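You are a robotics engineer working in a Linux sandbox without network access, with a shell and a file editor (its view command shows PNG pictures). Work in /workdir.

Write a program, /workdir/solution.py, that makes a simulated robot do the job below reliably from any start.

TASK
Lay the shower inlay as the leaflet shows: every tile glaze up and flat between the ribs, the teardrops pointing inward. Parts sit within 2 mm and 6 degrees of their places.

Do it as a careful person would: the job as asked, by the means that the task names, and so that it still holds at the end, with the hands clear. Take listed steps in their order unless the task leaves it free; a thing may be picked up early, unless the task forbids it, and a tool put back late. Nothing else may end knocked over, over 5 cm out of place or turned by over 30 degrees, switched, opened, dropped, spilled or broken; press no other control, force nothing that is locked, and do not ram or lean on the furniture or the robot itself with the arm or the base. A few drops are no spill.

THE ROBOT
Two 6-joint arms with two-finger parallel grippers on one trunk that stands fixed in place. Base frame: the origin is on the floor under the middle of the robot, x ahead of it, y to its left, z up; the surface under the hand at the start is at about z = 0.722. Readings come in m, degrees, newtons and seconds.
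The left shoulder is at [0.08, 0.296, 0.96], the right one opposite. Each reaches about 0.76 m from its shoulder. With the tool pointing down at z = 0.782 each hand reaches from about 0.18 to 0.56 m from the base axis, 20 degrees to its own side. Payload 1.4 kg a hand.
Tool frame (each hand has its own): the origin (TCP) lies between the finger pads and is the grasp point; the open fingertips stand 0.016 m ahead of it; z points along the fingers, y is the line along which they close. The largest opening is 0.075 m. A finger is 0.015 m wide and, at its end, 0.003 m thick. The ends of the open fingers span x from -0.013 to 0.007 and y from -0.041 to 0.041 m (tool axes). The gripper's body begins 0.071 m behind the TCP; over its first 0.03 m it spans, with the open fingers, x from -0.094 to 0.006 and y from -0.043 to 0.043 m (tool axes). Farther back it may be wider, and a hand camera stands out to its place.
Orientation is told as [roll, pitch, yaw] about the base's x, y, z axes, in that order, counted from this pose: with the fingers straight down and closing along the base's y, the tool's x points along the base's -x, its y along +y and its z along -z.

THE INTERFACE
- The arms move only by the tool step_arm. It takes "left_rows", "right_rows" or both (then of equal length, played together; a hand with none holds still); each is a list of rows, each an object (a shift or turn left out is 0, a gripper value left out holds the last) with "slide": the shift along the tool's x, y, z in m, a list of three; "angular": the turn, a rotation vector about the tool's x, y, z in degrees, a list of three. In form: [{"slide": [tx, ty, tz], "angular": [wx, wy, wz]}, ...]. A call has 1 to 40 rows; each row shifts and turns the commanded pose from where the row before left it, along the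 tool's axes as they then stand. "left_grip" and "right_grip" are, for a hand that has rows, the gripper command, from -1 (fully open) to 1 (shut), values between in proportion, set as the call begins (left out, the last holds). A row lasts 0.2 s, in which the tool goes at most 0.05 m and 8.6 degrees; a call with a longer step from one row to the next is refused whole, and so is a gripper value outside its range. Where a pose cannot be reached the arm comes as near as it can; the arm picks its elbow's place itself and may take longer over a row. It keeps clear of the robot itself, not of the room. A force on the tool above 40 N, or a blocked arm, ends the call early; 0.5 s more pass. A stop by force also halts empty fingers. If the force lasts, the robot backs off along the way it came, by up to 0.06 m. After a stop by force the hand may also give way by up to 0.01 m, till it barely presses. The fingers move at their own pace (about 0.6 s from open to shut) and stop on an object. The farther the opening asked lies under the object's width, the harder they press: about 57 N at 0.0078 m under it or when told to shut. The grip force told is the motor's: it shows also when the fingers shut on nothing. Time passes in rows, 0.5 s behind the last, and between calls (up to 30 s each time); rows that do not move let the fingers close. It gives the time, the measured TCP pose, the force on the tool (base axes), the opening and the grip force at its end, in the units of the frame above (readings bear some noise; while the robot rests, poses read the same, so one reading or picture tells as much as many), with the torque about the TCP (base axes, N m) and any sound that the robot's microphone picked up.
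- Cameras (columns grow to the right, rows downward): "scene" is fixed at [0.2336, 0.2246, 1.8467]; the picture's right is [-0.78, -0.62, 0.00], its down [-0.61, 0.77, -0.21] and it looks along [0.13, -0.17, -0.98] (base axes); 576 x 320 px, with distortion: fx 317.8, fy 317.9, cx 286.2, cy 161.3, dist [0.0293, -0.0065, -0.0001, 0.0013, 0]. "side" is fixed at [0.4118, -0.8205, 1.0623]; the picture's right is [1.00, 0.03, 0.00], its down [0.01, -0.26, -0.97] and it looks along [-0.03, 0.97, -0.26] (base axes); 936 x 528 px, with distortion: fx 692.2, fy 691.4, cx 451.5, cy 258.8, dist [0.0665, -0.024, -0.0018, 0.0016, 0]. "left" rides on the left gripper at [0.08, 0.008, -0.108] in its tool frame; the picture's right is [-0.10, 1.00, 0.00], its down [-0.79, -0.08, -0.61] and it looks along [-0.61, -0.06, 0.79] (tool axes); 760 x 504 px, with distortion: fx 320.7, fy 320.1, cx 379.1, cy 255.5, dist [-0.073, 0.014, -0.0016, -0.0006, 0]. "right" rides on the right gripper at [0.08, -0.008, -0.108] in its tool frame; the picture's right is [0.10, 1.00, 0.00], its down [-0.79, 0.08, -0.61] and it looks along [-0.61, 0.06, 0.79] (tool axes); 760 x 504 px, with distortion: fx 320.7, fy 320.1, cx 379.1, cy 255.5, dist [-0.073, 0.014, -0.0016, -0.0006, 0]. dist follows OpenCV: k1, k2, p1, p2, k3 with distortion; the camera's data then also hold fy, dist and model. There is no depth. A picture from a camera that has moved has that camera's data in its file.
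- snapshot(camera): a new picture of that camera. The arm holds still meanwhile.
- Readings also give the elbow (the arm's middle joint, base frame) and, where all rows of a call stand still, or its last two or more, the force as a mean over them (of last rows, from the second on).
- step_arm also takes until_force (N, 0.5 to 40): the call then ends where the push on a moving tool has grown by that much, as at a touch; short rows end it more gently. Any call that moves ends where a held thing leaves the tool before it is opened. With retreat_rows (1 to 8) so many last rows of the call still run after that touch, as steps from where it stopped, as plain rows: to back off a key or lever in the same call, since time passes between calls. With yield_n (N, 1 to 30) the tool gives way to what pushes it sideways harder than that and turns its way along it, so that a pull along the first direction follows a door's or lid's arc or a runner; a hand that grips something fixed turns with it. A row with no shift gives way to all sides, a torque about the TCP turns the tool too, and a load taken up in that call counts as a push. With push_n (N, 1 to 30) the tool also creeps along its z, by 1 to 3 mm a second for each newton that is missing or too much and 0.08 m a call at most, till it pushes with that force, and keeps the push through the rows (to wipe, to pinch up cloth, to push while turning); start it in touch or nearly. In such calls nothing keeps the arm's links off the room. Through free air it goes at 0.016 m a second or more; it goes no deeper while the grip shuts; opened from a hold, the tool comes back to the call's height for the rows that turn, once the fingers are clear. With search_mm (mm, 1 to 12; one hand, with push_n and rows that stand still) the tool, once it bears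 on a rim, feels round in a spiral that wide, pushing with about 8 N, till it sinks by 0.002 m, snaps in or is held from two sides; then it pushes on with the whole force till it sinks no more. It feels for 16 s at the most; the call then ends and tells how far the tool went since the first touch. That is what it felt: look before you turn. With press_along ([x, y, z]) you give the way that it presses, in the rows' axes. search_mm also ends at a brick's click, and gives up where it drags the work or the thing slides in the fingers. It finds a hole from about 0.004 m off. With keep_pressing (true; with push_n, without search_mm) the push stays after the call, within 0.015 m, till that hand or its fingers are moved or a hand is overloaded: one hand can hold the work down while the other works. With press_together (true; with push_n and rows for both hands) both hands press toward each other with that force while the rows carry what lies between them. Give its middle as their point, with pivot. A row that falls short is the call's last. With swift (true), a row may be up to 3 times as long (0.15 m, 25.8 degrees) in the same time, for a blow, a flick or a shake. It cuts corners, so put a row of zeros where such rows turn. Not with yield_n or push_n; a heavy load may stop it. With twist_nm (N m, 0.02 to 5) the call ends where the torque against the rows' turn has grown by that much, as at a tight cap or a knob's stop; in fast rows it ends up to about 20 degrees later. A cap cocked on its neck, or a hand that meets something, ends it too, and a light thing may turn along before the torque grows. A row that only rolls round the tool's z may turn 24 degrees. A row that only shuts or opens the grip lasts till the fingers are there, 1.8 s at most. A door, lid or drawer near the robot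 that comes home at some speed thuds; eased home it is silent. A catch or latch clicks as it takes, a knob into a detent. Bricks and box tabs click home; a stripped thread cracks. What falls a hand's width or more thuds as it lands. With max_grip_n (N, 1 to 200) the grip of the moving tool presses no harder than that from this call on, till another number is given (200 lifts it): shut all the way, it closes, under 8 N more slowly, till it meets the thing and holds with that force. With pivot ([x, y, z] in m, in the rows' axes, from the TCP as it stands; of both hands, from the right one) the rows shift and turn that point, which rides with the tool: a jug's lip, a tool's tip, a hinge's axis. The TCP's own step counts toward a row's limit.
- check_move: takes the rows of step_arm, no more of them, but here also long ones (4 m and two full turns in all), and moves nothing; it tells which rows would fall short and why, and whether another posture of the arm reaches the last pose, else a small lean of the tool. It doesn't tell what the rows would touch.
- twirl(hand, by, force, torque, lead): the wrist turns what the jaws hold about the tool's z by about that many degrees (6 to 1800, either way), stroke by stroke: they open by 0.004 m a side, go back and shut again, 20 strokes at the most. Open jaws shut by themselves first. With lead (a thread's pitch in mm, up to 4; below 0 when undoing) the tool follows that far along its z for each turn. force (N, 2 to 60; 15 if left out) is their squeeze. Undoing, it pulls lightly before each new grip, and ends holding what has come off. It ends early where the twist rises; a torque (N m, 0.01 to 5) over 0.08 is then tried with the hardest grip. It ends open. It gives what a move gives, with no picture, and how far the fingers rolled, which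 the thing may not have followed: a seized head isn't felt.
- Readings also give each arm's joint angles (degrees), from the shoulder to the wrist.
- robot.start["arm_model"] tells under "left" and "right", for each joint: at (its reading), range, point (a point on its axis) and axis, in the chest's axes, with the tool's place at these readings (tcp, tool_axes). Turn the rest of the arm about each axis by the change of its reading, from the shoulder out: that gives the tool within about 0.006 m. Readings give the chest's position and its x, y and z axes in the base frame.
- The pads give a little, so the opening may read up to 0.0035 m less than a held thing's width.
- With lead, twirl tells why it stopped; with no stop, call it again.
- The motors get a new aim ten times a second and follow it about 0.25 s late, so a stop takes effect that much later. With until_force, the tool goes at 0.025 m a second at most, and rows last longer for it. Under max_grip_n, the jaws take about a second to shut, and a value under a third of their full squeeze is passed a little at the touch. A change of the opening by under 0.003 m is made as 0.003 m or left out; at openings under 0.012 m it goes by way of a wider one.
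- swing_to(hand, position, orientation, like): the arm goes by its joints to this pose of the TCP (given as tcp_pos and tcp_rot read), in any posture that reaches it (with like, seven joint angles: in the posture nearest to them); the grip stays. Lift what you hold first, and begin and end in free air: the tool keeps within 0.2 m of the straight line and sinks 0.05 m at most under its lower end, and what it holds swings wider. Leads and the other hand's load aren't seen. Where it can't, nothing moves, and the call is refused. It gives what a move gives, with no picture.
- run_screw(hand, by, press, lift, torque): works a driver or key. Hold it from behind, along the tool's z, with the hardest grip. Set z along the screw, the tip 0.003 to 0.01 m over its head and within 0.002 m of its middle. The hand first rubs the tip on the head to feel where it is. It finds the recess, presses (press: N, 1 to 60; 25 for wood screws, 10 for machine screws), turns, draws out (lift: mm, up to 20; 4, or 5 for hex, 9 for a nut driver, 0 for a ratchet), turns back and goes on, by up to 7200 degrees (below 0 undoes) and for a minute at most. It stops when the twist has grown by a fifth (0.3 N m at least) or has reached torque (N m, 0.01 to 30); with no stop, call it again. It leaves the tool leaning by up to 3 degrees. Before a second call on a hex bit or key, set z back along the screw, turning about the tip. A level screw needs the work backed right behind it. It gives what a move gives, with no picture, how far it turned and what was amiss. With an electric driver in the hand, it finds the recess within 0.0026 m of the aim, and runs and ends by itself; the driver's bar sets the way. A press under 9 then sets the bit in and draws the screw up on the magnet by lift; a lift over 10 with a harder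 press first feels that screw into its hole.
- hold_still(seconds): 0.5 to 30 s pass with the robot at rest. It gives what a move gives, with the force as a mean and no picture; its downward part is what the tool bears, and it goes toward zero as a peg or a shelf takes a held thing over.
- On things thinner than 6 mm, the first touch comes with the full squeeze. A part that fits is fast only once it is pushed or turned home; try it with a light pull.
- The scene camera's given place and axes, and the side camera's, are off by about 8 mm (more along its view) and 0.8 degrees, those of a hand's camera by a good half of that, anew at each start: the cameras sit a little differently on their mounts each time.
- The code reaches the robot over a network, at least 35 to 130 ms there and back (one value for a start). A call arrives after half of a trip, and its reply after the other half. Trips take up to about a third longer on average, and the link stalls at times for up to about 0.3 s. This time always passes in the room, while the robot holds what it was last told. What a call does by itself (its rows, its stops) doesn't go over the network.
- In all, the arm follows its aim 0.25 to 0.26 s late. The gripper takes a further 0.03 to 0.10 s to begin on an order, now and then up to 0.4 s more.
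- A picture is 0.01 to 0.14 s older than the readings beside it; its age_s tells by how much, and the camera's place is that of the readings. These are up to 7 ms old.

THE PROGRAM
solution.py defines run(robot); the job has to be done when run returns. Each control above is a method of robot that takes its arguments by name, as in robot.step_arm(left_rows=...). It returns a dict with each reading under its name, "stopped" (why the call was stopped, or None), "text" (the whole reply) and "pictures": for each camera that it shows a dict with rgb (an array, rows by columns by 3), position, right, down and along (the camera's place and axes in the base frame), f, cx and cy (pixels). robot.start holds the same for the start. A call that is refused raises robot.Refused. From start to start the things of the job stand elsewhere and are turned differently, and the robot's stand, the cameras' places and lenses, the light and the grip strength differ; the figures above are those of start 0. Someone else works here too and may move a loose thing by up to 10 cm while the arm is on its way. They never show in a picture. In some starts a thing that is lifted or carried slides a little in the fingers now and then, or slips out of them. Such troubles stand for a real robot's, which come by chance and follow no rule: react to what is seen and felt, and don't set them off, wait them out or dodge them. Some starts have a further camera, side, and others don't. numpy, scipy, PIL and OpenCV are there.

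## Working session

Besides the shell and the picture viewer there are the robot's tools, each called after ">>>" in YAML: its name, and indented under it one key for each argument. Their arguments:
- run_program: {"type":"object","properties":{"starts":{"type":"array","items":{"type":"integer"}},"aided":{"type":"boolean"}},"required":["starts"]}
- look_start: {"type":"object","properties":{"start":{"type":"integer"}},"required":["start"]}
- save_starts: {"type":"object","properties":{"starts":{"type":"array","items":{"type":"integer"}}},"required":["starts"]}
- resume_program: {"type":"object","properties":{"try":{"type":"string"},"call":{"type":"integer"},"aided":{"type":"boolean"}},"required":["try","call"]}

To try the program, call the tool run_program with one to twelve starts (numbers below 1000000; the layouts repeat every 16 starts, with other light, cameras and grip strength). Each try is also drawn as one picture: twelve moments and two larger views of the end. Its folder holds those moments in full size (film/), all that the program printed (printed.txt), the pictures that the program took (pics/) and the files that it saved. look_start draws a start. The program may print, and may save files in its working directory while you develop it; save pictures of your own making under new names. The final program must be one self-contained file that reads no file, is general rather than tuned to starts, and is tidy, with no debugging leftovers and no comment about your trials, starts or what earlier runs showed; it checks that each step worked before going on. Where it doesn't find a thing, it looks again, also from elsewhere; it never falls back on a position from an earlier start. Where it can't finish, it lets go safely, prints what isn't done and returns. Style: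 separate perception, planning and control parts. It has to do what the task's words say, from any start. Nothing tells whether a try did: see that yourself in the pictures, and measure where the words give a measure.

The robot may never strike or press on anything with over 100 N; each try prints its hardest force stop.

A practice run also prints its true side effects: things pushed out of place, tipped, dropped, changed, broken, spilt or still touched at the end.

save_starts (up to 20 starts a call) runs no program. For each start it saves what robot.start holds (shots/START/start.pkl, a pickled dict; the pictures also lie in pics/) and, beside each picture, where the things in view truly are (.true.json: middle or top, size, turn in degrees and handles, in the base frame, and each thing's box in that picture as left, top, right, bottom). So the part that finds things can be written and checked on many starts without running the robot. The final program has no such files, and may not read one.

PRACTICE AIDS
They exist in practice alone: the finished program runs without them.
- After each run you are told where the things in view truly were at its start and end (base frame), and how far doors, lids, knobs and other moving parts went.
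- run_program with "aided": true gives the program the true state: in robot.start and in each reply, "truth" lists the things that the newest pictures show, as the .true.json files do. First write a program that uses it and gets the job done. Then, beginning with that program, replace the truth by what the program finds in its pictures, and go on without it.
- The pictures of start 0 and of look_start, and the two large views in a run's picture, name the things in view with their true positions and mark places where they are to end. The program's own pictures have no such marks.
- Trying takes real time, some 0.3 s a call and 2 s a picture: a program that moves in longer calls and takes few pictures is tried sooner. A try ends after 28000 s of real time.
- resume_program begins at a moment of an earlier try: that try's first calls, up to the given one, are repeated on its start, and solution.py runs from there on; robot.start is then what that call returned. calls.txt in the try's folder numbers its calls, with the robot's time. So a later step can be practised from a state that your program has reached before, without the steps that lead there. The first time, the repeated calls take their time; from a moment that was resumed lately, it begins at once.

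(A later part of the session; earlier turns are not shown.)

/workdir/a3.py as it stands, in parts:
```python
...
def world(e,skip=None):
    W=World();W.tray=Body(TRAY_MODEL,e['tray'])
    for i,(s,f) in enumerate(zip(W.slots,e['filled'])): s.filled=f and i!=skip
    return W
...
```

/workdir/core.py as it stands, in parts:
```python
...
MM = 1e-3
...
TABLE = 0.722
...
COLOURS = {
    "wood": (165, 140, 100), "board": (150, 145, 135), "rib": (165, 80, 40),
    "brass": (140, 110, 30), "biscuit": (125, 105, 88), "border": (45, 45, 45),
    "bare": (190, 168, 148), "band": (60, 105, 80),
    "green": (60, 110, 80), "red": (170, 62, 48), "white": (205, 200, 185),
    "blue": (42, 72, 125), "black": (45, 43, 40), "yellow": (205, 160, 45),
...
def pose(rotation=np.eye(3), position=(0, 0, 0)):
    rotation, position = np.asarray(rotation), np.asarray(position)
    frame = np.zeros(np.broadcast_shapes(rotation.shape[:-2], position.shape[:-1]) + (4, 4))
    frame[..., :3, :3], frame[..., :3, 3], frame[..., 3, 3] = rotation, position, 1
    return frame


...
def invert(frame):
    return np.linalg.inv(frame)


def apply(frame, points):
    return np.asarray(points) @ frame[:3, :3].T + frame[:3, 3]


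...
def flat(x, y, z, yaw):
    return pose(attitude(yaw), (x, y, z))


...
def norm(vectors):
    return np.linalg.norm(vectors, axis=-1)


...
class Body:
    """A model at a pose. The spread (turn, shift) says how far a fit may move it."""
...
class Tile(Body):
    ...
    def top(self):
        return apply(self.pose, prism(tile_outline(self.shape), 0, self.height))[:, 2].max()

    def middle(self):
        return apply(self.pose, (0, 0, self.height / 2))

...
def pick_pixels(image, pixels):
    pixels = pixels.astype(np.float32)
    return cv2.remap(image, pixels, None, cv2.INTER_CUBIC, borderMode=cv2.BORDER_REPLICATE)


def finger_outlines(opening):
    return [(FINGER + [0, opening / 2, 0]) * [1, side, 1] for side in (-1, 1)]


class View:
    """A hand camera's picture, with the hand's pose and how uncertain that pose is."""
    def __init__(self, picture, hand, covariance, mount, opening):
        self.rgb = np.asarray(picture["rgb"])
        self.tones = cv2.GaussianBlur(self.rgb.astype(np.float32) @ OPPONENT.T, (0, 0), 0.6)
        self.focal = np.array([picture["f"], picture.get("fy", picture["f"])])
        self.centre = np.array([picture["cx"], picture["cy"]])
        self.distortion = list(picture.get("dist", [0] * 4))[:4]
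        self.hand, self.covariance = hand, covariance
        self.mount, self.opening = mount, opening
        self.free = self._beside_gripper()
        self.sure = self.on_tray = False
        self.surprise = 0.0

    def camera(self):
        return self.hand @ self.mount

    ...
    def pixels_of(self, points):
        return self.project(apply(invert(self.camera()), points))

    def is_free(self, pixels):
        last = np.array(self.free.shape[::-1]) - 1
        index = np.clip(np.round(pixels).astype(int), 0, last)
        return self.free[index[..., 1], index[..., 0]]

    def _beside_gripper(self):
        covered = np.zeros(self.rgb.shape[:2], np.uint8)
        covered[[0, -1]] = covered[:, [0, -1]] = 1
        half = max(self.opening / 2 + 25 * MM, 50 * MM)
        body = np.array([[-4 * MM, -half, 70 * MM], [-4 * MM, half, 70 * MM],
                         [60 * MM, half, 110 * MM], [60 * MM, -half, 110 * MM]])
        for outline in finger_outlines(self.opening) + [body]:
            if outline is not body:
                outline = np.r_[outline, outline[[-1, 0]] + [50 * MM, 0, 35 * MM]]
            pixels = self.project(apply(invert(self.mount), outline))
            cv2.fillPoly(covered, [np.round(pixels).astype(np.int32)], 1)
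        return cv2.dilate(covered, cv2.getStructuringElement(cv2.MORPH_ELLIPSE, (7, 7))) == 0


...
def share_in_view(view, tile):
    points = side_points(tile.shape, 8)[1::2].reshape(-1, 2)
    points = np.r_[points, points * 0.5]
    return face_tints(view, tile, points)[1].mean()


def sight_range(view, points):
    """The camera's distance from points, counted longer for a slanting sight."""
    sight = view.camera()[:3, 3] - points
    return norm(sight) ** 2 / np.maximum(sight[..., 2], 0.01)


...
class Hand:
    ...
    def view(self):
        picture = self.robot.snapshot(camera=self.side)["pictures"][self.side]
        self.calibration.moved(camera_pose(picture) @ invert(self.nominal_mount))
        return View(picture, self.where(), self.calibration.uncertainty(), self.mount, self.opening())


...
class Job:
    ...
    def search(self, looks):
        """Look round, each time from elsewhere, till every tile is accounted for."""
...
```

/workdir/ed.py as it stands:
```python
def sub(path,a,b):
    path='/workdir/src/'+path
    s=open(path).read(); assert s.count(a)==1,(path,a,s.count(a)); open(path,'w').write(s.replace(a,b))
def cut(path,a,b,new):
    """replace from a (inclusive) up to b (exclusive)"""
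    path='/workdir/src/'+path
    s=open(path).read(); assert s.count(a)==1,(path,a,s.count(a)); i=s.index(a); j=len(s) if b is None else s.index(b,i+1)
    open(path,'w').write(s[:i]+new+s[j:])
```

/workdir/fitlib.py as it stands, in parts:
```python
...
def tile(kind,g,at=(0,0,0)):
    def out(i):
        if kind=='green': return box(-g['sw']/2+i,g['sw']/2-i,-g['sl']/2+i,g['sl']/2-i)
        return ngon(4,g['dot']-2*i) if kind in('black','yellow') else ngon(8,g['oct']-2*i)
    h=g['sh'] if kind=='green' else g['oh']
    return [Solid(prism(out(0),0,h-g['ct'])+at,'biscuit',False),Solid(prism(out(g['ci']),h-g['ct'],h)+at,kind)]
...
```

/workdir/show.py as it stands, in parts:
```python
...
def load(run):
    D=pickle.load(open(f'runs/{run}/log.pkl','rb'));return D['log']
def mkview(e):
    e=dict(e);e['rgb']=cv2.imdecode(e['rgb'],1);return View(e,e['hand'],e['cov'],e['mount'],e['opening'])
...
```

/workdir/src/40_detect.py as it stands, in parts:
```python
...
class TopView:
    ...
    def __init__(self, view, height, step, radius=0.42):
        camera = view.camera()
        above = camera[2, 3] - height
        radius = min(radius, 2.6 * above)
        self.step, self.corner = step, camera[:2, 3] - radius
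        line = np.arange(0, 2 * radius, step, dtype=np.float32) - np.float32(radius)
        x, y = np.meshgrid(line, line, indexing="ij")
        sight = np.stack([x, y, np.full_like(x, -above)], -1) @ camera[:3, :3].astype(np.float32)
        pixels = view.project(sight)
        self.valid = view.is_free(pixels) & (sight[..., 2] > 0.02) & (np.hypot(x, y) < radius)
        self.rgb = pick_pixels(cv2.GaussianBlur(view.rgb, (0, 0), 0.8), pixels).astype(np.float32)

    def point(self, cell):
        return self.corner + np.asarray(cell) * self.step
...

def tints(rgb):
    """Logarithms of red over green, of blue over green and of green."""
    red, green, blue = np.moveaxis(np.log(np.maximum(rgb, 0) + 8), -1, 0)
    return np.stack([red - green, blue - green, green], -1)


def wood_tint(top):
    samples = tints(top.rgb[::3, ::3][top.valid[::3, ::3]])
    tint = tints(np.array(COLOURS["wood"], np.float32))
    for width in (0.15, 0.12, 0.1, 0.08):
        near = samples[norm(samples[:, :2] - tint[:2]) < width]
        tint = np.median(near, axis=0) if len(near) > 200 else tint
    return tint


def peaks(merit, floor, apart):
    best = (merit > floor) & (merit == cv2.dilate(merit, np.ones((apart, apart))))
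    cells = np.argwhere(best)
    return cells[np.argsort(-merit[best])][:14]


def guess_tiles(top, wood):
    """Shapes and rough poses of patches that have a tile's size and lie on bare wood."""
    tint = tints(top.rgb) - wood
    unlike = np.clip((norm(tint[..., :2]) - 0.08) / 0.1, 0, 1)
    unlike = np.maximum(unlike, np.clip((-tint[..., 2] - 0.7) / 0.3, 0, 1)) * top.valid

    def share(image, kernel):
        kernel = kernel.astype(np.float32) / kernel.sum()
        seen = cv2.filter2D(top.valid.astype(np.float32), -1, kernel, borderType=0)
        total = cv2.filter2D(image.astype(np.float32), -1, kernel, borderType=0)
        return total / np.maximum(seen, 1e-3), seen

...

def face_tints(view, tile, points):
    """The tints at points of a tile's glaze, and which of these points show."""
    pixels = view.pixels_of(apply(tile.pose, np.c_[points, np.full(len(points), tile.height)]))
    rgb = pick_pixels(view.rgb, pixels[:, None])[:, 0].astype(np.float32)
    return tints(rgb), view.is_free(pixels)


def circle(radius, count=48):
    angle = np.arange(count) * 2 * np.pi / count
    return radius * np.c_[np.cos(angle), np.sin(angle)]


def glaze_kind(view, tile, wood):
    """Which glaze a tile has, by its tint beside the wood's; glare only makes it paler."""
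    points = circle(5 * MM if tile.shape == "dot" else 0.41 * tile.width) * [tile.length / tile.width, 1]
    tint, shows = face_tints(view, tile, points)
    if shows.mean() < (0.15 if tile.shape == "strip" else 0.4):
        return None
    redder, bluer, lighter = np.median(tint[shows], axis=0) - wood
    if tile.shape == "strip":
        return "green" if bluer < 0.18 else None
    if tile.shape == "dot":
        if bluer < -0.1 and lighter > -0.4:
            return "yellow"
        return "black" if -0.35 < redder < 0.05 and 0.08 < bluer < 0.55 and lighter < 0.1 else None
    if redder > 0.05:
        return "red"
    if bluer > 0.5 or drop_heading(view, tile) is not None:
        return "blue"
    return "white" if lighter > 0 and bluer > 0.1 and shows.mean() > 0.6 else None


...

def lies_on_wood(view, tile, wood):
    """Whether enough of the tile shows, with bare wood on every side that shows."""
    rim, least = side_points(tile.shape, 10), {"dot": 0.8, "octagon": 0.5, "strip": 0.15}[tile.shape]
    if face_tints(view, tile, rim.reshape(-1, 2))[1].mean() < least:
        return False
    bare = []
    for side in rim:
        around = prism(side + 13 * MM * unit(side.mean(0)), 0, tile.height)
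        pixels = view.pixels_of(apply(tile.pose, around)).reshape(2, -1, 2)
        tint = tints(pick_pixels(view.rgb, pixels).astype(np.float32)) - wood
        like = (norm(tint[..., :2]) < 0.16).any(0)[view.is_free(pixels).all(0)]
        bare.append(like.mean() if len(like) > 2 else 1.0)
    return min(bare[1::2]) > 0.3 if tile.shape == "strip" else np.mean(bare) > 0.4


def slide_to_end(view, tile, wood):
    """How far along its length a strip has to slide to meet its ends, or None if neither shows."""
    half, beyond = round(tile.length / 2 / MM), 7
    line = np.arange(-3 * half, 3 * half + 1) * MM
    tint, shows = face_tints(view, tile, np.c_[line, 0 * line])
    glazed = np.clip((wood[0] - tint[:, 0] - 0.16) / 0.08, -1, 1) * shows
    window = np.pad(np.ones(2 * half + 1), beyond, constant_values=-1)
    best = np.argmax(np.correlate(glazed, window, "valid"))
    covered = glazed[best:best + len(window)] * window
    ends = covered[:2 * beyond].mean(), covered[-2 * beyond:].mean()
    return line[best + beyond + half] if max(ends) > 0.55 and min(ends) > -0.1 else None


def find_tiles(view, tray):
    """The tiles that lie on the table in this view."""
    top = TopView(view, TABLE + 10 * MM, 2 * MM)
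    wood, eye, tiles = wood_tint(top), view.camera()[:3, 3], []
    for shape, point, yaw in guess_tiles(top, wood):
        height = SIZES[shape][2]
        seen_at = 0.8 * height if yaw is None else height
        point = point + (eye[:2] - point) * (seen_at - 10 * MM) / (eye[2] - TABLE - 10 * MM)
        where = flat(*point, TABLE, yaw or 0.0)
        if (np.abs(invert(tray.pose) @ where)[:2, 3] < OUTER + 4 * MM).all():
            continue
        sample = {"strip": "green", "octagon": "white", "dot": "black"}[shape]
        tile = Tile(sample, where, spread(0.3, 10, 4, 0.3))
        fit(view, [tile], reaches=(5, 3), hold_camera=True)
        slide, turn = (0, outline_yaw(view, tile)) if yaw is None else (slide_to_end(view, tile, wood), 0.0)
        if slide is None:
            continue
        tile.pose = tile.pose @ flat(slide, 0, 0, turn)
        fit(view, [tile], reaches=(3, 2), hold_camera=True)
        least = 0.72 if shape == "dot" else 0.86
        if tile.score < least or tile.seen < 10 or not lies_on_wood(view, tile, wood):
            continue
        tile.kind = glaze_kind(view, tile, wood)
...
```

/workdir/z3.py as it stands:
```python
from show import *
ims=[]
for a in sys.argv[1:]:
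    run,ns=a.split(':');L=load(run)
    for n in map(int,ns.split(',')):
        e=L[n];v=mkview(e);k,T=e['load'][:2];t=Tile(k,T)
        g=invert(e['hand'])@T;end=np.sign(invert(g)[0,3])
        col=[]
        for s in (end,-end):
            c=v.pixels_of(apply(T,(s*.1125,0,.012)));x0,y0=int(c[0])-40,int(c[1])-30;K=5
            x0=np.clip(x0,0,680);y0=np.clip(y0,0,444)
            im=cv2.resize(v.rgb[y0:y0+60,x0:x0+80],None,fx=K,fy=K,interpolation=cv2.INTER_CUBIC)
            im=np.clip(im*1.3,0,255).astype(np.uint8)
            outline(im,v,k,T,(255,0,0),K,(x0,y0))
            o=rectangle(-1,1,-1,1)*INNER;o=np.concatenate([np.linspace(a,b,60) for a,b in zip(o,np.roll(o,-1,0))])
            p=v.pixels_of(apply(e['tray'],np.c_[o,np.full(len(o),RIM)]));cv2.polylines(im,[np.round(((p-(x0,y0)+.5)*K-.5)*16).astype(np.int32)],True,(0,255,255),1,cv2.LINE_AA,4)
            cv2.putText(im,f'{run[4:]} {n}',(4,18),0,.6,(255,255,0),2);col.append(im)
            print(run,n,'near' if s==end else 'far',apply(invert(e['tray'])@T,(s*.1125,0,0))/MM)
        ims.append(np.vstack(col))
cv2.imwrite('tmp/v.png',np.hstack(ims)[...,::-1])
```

```bash
cd /workdir && cat > a5.py <<'E'
from a3 import *
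def own_end(view,tile):
    line=np.arange(-45,16,.5)*MM;out=[]
    for end in (1,-1):
        pts=np.stack(np.meshgrid(end*(tile.length/2+line),np.arange(-4,4.1,2)*MM),-1).reshape(-1,2)
        tint,shows=face_tints(view,tile,pts);tint=tint.reshape(5,-1,3).mean(0);shows=shows.reshape(5,-1).all(0)
        if shows[40:].mean()<.9: out.append(None);continue
        r=tint[:,0]
        # step in redness, green inside
        k=8
        st=np.array([r[i:i+k//2].mean()-r[i-k:i].mean() for i in range(60,len(r)-k//2)])
        ins=np.array([r[i-20:i].max() for i in range(60,len(r)-k//2)])
        own=np.median(r[40:60])
        g=np.clip((own+ max(.12,-.5*own)-r)/.06,-1,1)
        c=np.cumsum(g[60:]);out.append((round(end*line[60+c.argmax()]/MM+end*.25,1),round(own,2)))
    return out
for run in sys.argv[1].split(','):
    run='017_start'+run;L=load(run);k=0
    for n,e in enumerate(L):
        if not e['load'] or e['load'][0]!='green': continue
        k+=1
        if k%int(sys.argv[2]): continue
        v=mkview(e);W=world(e);W.loose=[Tile(k,T) for k,T,*_ in e['loose']]
        t=Tile('green',e['load'][1])
        print(run[4:],n,own_end(v,t),(invert(e['hand'])@t.pose)[:3,3]/MM)
E
python a5.py 11,0,9,1,6,3 5 | sed 's/np.float[0-9]*//g' | cut -c1-90
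```

```text
start11 36 [((-13.8), (-0.62)), None] [53.97 -0.01 -8.15]
start11 41 [((-11.2), (-0.66)), None] [53.43 -0.09 -7.85]
start11 46 [((-7.2), (-0.73)), None] [53.43 -0.09 -7.85]
start11 51 [((-11.2), (-0.65)), None] [53.43 -0.09 -7.85]
start11 56 [((5.2), (-0.51)), None] [53.43 -0.09 -7.85]
start11 66 [((-0.8), (-0.3)), None] [52.24 -0.06 -5.49]
start11 71 [((-0.8), (-0.33)), None] [52.24 -0.06 -5.49]
start11 90 [None, ((10.8), (-0.82))] [ 70.75   0.16 -22.98]
start11 95 [None, ((1.2), (-0.76))] [ 79.11   0.29 -22.4 ]
start0 19 [((0.8), (-0.16)), None] [ 50.62  -0.04 -10.01]
start0 24 [((0.8), (-0.17)), None] [ 50.62  -0.04 -10.01]
start0 29 [((0.2), (-0.23)), None] [ 50.62  -0.04 -10.01]
start0 34 [((0.2), (-0.23)), None] [ 50.62  -0.04 -10.01]
start0 39 [((0.2), (-0.22)), None] [ 50.62  -0.04 -10.01]
start0 44 [((0.2), (-0.25)), None] [ 50.62  -0.04 -10.01]
start0 49 [((0.2), (-0.25)), None] [ 50.62  -0.04 -10.01]
start0 54 [((0.2), (-0.25)), None] [ 50.62  -0.04 -10.01]
start0 64 [None, ((5.8), (-0.45))] [51.56 -0.03 -3.32]
start0 69 [None, ((6.8), (-0.48))] [51.56 -0.03 -3.32]
start0 79 [None, ((0.2), (-0.84))] [ 76.32  -0.36 -22.83]
start0 84 [None, ((0.8), (-0.86))] [ 76.32  -0.36 -22.83]
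start0 89 [None, ((0.2), (-0.85))] [ 76.32  -0.36 -22.83]
start0 94 [None, ((0.2), (-0.84))] [ 76.32  -0.36 -22.83]
start0 99 [None, ((0.2), (-0.86))] [ 76.32  -0.36 -22.83]
start0 104 [None, ((0.2), (-0.86))] [ 76.32  -0.36 -22.83]
start0 109 [None, ((0.2), (-0.85))] [ 76.32  -0.36 -22.83]
start0 114 [None, ((1.2), (-0.85))] [ 76.32  -0.36 -22.83]
start0 119 [None, ((1.2), (-0.85))] [ 76.32  -0.36 -22.83]
start0 132 [((-1.2), (-0.4)), None] [50.72  0.03 -5.04]
start0 137 [((-1.2), (-0.42)), None] [50.72  0.03 -5.04]
start9 29 [None, ((0.2), (-0.57))] [53.55 -0.33  0.14]
start9 34 [None, ((0.8), (-0.58))] [53.55 -0.33  0.14]
start9 39 [None, ((0.2), (-0.51))] [53.55 -0.33  0.14]
start9 49 [((5.8), (-0.65)), None] [50.93 -0.14 -4.47]
start9 54 [((3.8), (-0.83)), None] [46.14  0.75 -4.63]
start9 59 [((0.2), (-0.83)), None] [42.86  0.53 -4.83]
start9 64 [((0.2), (-0.71)), None] [42.21  0.69 -4.97]
start9 69 [((0.2), (-0.69)), None] [42.21  0.69 -4.97]
start9 74 [((0.2), (-0.7)), None] [42.21  0.69 -4.97]
start9 79 [((0.2), (-0.71)), None] [42.21  0.69 -4.97]
start9 84 [((0.2), (-0.69)), None] [42.21  0.69 -4.97]
start9 89 [((0.2), (-0.65)), None] [42.35  0.44 -5.33]
start9 98 [((-1.2), (-0.69)), None] [50.98  0.08 -3.2 ]
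start9 103 [((-1.2), (-0.69)), None] [50.98  0.08 -3.2 ]
start1 15 [None, ((-0.2), (-0.57))] [ 51.28   0.24 -14.58]
start1 20 [None, ((-0.2), (-0.58))] [ 51.28   0.24 -14.58]
start1 25 [None, ((-0.2), (-0.6))] [ 51.28   0.24 -14.58]
start1 30 [None, ((-0.2), (-0.59))] [ 51.28   0.24 -14.58]
start1 35 [None, ((-0.2), (-0.6))] [ 51.28   0.24 -14.58]
start1 40 [None, ((-0.2), (-0.6))] [ 51.28   0.24 -14.58]
start1 45 [None, ((-0.2), (-0.6))] [ 51.28   0.24 -14.58]
start1 50 [None, ((-0.2), (-0.61))] [ 51.28   0.24 -14.58]
start1 59 [None, ((0.8), (-0.26))] [51.74  0.02 -2.22]
start1 64 [None, ((0.8), (-0.24))] [51.74  0.02 -2.22]
start1 79 [None, None] [ 63.6    0.07 -64.33]
start1 90 [None, ((-0.8), (-0.29))] [ 64.79   0.29 -32.89]
start1 95 [None, ((-0.8), (-0.31))] [ 64.66   0.26 -32.68]
start1 100 [None, ((-1.2), (-0.28))] [ 64.28   0.15 -32.49]
start1 105 [None, ((-2.8), (-0.31))] [ 64.7    0.07 -32.48]
start6 24 [None, ((-1.8), (-0.1))] [ 81.53   0.29 -39.66]
start6 58 [((-1.2), (-0.85)), None] [ 45.64   0.29 -17.19]
start6 63 [((-1.2), (-0.85)), None] [ 45.38   0.17 -16.91]
start6 68 [((-1.2), (-0.85)), None] [ 45.26   0.24 -16.89]
start6 73 [((-1.2), (-0.85)), None] [ 41.97   0.3  -15.59]
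start6 78 [((-0.8), (-0.84)), None] [ 41.86   0.09 -15.4 ]
start6 83 [((-1.2), (-0.85)), None] [ 41.99   0.17 -15.42]
start6 88 [((-1.2), (-0.84)), None] [ 41.99   0.17 -15.42]
start6 98 [None, ((1.8), (-0.86))] [ 64.77  -0.32 -13.76]
start6 103 [None, ((2.2), (-0.86))] [ 64.77  -0.32 -13.76]
start6 108 [None, ((2.2), (-0.84))] [ 64.77  -0.32 -13.76]
start6 113 [None, ((2.2), (-0.87))] [ 64.52  -0.45 -13.63]
start6 118 [None, ((1.8), (-0.83))] [ 64.53  -0.51 -13.46]
start6 123 [None, ((1.8), (-0.86))] [ 64.23  -0.29 -13.25]
start3 20 [None, ((1.2), (-0.55))] [51.94 -0.03 -4.35]
start3 30 [((-6.2), (-0.79)), None] [ 55.31   0.29 -13.22]
start3 35 [((-6.2), (-0.78)), None] [ 55.31   0.29 -13.22]
start3 40 [((-5.8), (-0.76)), None] [ 55.31   0.29 -13.22]
start3 45 [((-1.2), (-0.79)), None] [ 60.85   0.37 -13.41]
start3 50 [((-0.8), (-0.76)), None] [ 60.82   0.2  -13.33]
```

```bash
cd /workdir && python z3.py 017_start11:36,46,66 017_start0:19,64 >/dev/null; python - <<'E'
import cv2
im=cv2.imread('tmp/v.png');print(im.shape)
E
cat > a6.py <<'E'
from show import *
ims=[]
for a in sys.argv[1:]:
    run,ns=a.split(':');L=load('017_start'+run if len(run)<3 else run)
    for n in map(int,ns.split(',')):
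        e=L[n];v=mkview(e);k,T=e['load'][:2]
        end=np.sign(invert(invert(e['hand'])@T)[0,3])
        x,y=np.meshgrid(end*(.1125+np.arange(-45,30,.25)*MM),np.arange(-20,20,.25)*MM)
        p=v.pixels_of(apply(T,np.stack([x,y,0*x+.016],-1)))
        im=pick_pixels(v.rgb,p).copy();cv2.line(im,(180,0),(180,40),(255,0,0));cv2.line(im,(180,120),(180,160),(255,0,0))
        cv2.putText(im,f'{run}:{n}',(4,14),0,.5,(255,255,0),1);ims.append(im)
c=5
while len(ims)%c: ims.append(ims[0]*0)
cv2.imwrite('tmp/v.png',np.vstack([np.hstack(ims[i:i+c]) for i in range(0,len(ims),c)])[...,::-1])
E
python a6.py 11:34,36,41,46,56,66,90,95 0:19,34,64,69,79,132 9:29,49,54,59,98 1:15,59,90,105 6:24,58,98 3:20,30,45,50
```

```text
(600, 2000, 3)
```

View /workdir/tmp/v.png

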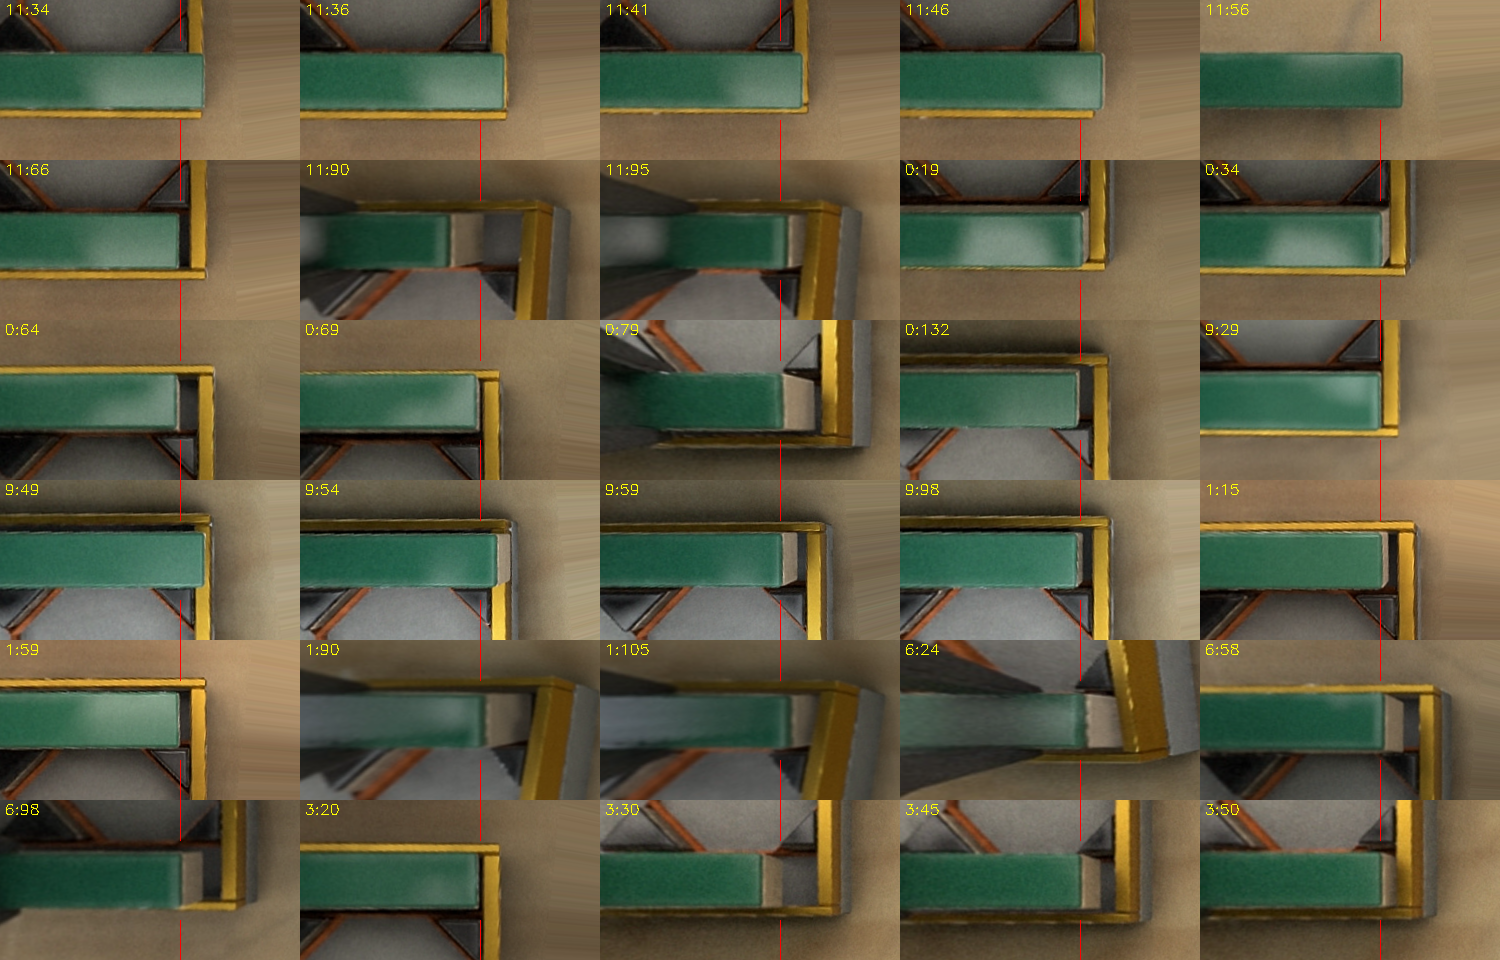

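```bash
cd /workdir && cp core.py tmp/core_old.py && python - <<'E'
from ed import *
import re
cut('40_detect.py','def tints(rgb):','def peaks(','')
sub('30_vision.py','''def finger_outlines(opening):''','''def tints(rgb):
    """Logarithms of red over green, of blue over green and of green."""
    red, green, blue = np.moveaxis(np.log(np.maximum(rgb, 0, dtype=np.float32) + 8), -1, 0)
    return np.stack([red - green, blue - green, green], -1)


def wood_tint(rgb):
    samples, tint = tints(rgb), tints(np.array(COLOURS["wood"]))
    for width in (0.15, 0.12, 0.1, 0.08):
        near = samples[norm(samples[:, :2] - tint[:2]) < width]
        tint = np.median(near, axis=0) if len(near) > 200 else tint
    return tint


def finger_outlines(opening):''')
sub('30_vision.py','''        self.sure = self.on_tray = False
''','''        self.wood = wood_tint(self.rgb[::6, ::6][self.free[::6, ::6]])
        self.sure = self.on_tray = False
''')
sub('30_vision.py','''    def _beside_gripper(self):''','''    def tints_at(self, points):
        """The tints, less the wood's, at a list of points, and which of these points show."""
        pixels = self.pixels_of(points)
        return tints(pick_pixels(self.rgb, pixels[:, None])[:, 0]) - self.wood, self.is_free(pixels)

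    def _beside_gripper(self):''')
cut('40_detect.py','def face_tints(','def circle','''def face_tints(view, tile, points):
    """The tints at points of a tile's glaze, and which of these points show."""
    return view.tints_at(apply(tile.pose, np.c_[points, np.full(len(points), tile.height)]))


''')
sub('40_detect.py','def guess_tiles(top, wood):','def guess_tiles(top):')
sub('40_detect.py','    tint = tints(top.rgb) - wood\n','    tint = top.tints\n')
sub('40_detect.py','''(0, 0), 0.8), pixels).astype(np.float32)
''','''(0, 0), 0.8), pixels).astype(np.float32)
        self.tints = tints(self.rgb) - view.wood
''')
sub('40_detect.py','def glaze_kind(view, tile, wood):','def glaze_kind(view, tile):')
sub('40_detect.py','np.median(tint[shows], axis=0) - wood','np.median(tint[shows], axis=0)')
sub('40_detect.py','def lies_on_wood(view, tile, wood):','def lies_on_wood(view, tile):')
cut('40_detect.py','''        pixels = view.pixels_of(apply(tile.pose, around)).reshape''','''        bare.append(''','''        tint, shows = view.tints_at(apply(tile.pose, around))
        like = (norm(tint[:, :2]) < 0.16).reshape(2, -1).any(0)[shows.reshape(2, -1).all(0)]
''')
sub('40_detect.py','def slide_to_end(view, tile, wood):','def slide_to_end(view, tile):')
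sub('40_detect.py','np.clip((wood[0] - tint[:, 0] - 0.16) / 0.08, -1, 1)','np.clip((-tint[:, 0] - 0.2) / 0.05, -1, 1)')
sub('40_detect.py','''    wood, eye, tiles = wood_tint(top), view.camera()[:3, 3], []
    for shape, point, yaw in guess_tiles(top, wood):''','''    eye, tiles = view.camera()[:3, 3], []
    for shape, point, yaw in guess_tiles(top):''')
sub('40_detect.py','slide_to_end(view, tile, wood), 0.0','slide_to_end(view, tile), 0.0')
sub('40_detect.py','lies_on_wood(view, tile, wood):\n            continue','lies_on_wood(view, tile):\n            continue')
sub('40_detect.py','glaze_kind(view, tile, wood)\n','glaze_kind(view, tile)\n')
E
python build.py; cat > a5.py <<'E'
from a3 import *
for a in sys.argv[1:]:
    run,ns=a.split(':');L=load('017_start'+run);o=[]
    for n in map(int,ns.split(',')):
        e=L[n];v=mkview(e);t=Tile('green',e['load'][1]);end=np.sign(invert(invert(e['hand'])@t.pose)[0,3])
        s=slide_to_end(v,t);o.append(f'{n}:{s if s is None else round(end*s/MM)}')
    print(run,*o)
E
python a5.py 11:34,36,41,46,56,66,90,95 0:19,34,64,69,79,132 9:29,49,54,59,98 1:15,59,90,105 6:24,58,98 3:20,30,45,50
cat > a7.py <<'E'
# detection regression: old core against new core on the survey looks
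import sys,importlib.util,re
from show import *
import core
sp=importlib.util.spec_from_file_location('old','tmp/core_old.py');old=importlib.util.module_from_spec(sp);sp.loader.exec_module(old)
mods={'old':old,'new':core} if len(sys.argv)>2 else {'new':core}
T={k:Counter() for k in mods}
for run in sys.argv[1].split(','):
    run='017_start'+run if len(run)<3 else run
    L=load(run);t=open(f'runs/{run}/log.txt').read()
    ref=[(m[0],np.array([float(m[1]),float(m[2])])) for m in re.findall(r'LOOSE (\w+) (\S+) (\S+)',t)]
    N=int(re.search(r'TRAY .* looks (\d+)',t)[1])
    for n,e in enumerate(L[:N]):
        e=dict(e);e['rgb']=cv2.imdecode(e['rgb'],1)
        for nm,M in mods.items():
            v=M.View(e,e['hand'],e['cov'],e['mount'],e['opening']);F=M.find_tiles(v,M.Body(M.TRAY_MODEL,e['tray']))
            for f in F:
                d=[(norm(f.pose[:2,3]-p),k) for k,p in ref];d,k=min(d)
                r='ok' if d<.008 and k==f.kind else 'wrongkind' if d<.008 else 'false'
                T[nm][r,f.kind]+=1
                if r!='ok' and nm=='new': print(run,n,r,f.kind,k,f.pose[:2,3],round(f.score,2),f.seen,round(sight_range(v,f.middle()),2))
            for k,p in ref:
                tl=Tile(k,flat(*p,TABLE,0))
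                if k!='green' and share_in_view(v,tl)>.99 and sight_range(v,tl.middle())<.4 and not any(norm(f.pose[:2,3]-p)<.008 for f in F):
                    T[nm]['miss',k]+=1
                    if nm=='new': print(run,n,'miss',k,p,round(sight_range(v,tl.middle()),2))
for nm in T: print(nm,sorted(T[nm].items()))
E
time python a7.py 0,1,3,6,9,11 both
```

```text
11 34:6 36:6 41:6 46:6 56:6 66:1 90:-7 95:2
0 19:1 34:0 64:-1 69:-1 79:1 132:-1
9 29:0 49:6 54:4 59:1 98:-1
1 15:1 59:0 90:1 105:3
6 24:1 58:1 98:0
3 20:0 30:-4 45:0 50:0Traceback (most recent call last):
  File "/workdir/a7.py", line 24, in <module>
    if k!='green' and share_in_view(v,tl)>.99 and sight_range(v,tl.middle())<.4 and not any(norm(f.pose[:2,3]-p)<.008 for f in F):
                      ~~~~~~~~~~~~~^^^^^^
  File "/workdir/core.py", line 956, in share_in_view
    return face_tints(view, tile, points)[1].mean()
           ~~~~~~~~~~^^^^^^^^^^^^^^^^^^^^
  File "/workdir/core.py", line 758, in face_tints
    return view.tints_at(apply(tile.pose, np.c_[points, np.full(len(points), tile.height)]))
           ^^^^^^^^^^^^^
AttributeError: 'View' object has no attribute 'tints_at'

real	0m1.173s
user	0m1.265s
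sys	0m0.076s
```

```bash
cd /workdir && sed -i 's/share_in_view(v,tl)>.99/M.share_in_view(v,tl)>.99/' a7.py && time python a7.py 0,1,3,6,9,11 both
```

```text
017_start9 5 miss black [ 0.22 -0.32] 0.35
017_start11 9 miss yellow [0.48 0.32] 0.35
old [(('miss', 'black'), 1), (('miss', 'yellow'), 1), (('ok', 'black'), 51), (('ok', 'blue'), 80), (('ok', 'green'), 66), (('ok', 'red'), 44), (('ok', 'white'), 163), (('ok', 'yellow'), 27)]
new [(('miss', 'black'), 1), (('miss', 'yellow'), 1), (('ok', 'black'), 51), (('ok', 'blue'), 80), (('ok', 'green'), 66), (('ok', 'red'), 44), (('ok', 'white'), 163), (('ok', 'yellow'), 27)]
real	0m47.011s
user	0m47.196s
sys	0m0.398s
```

```bash
cd /workdir && python show.py 012_start13 17,19,20,21,22,23 fn && cp tmp/v.png tmp/v1.png && python show.py 012_start6 54,55,56,57,58,59 fn && python - <<'E'
import cv2,numpy as np
cv2.imwrite('tmp/v.png',np.vstack([cv2.imread('tmp/v1.png'),cv2.imread('tmp/v.png')]))
E
```

```text
(no output)
```

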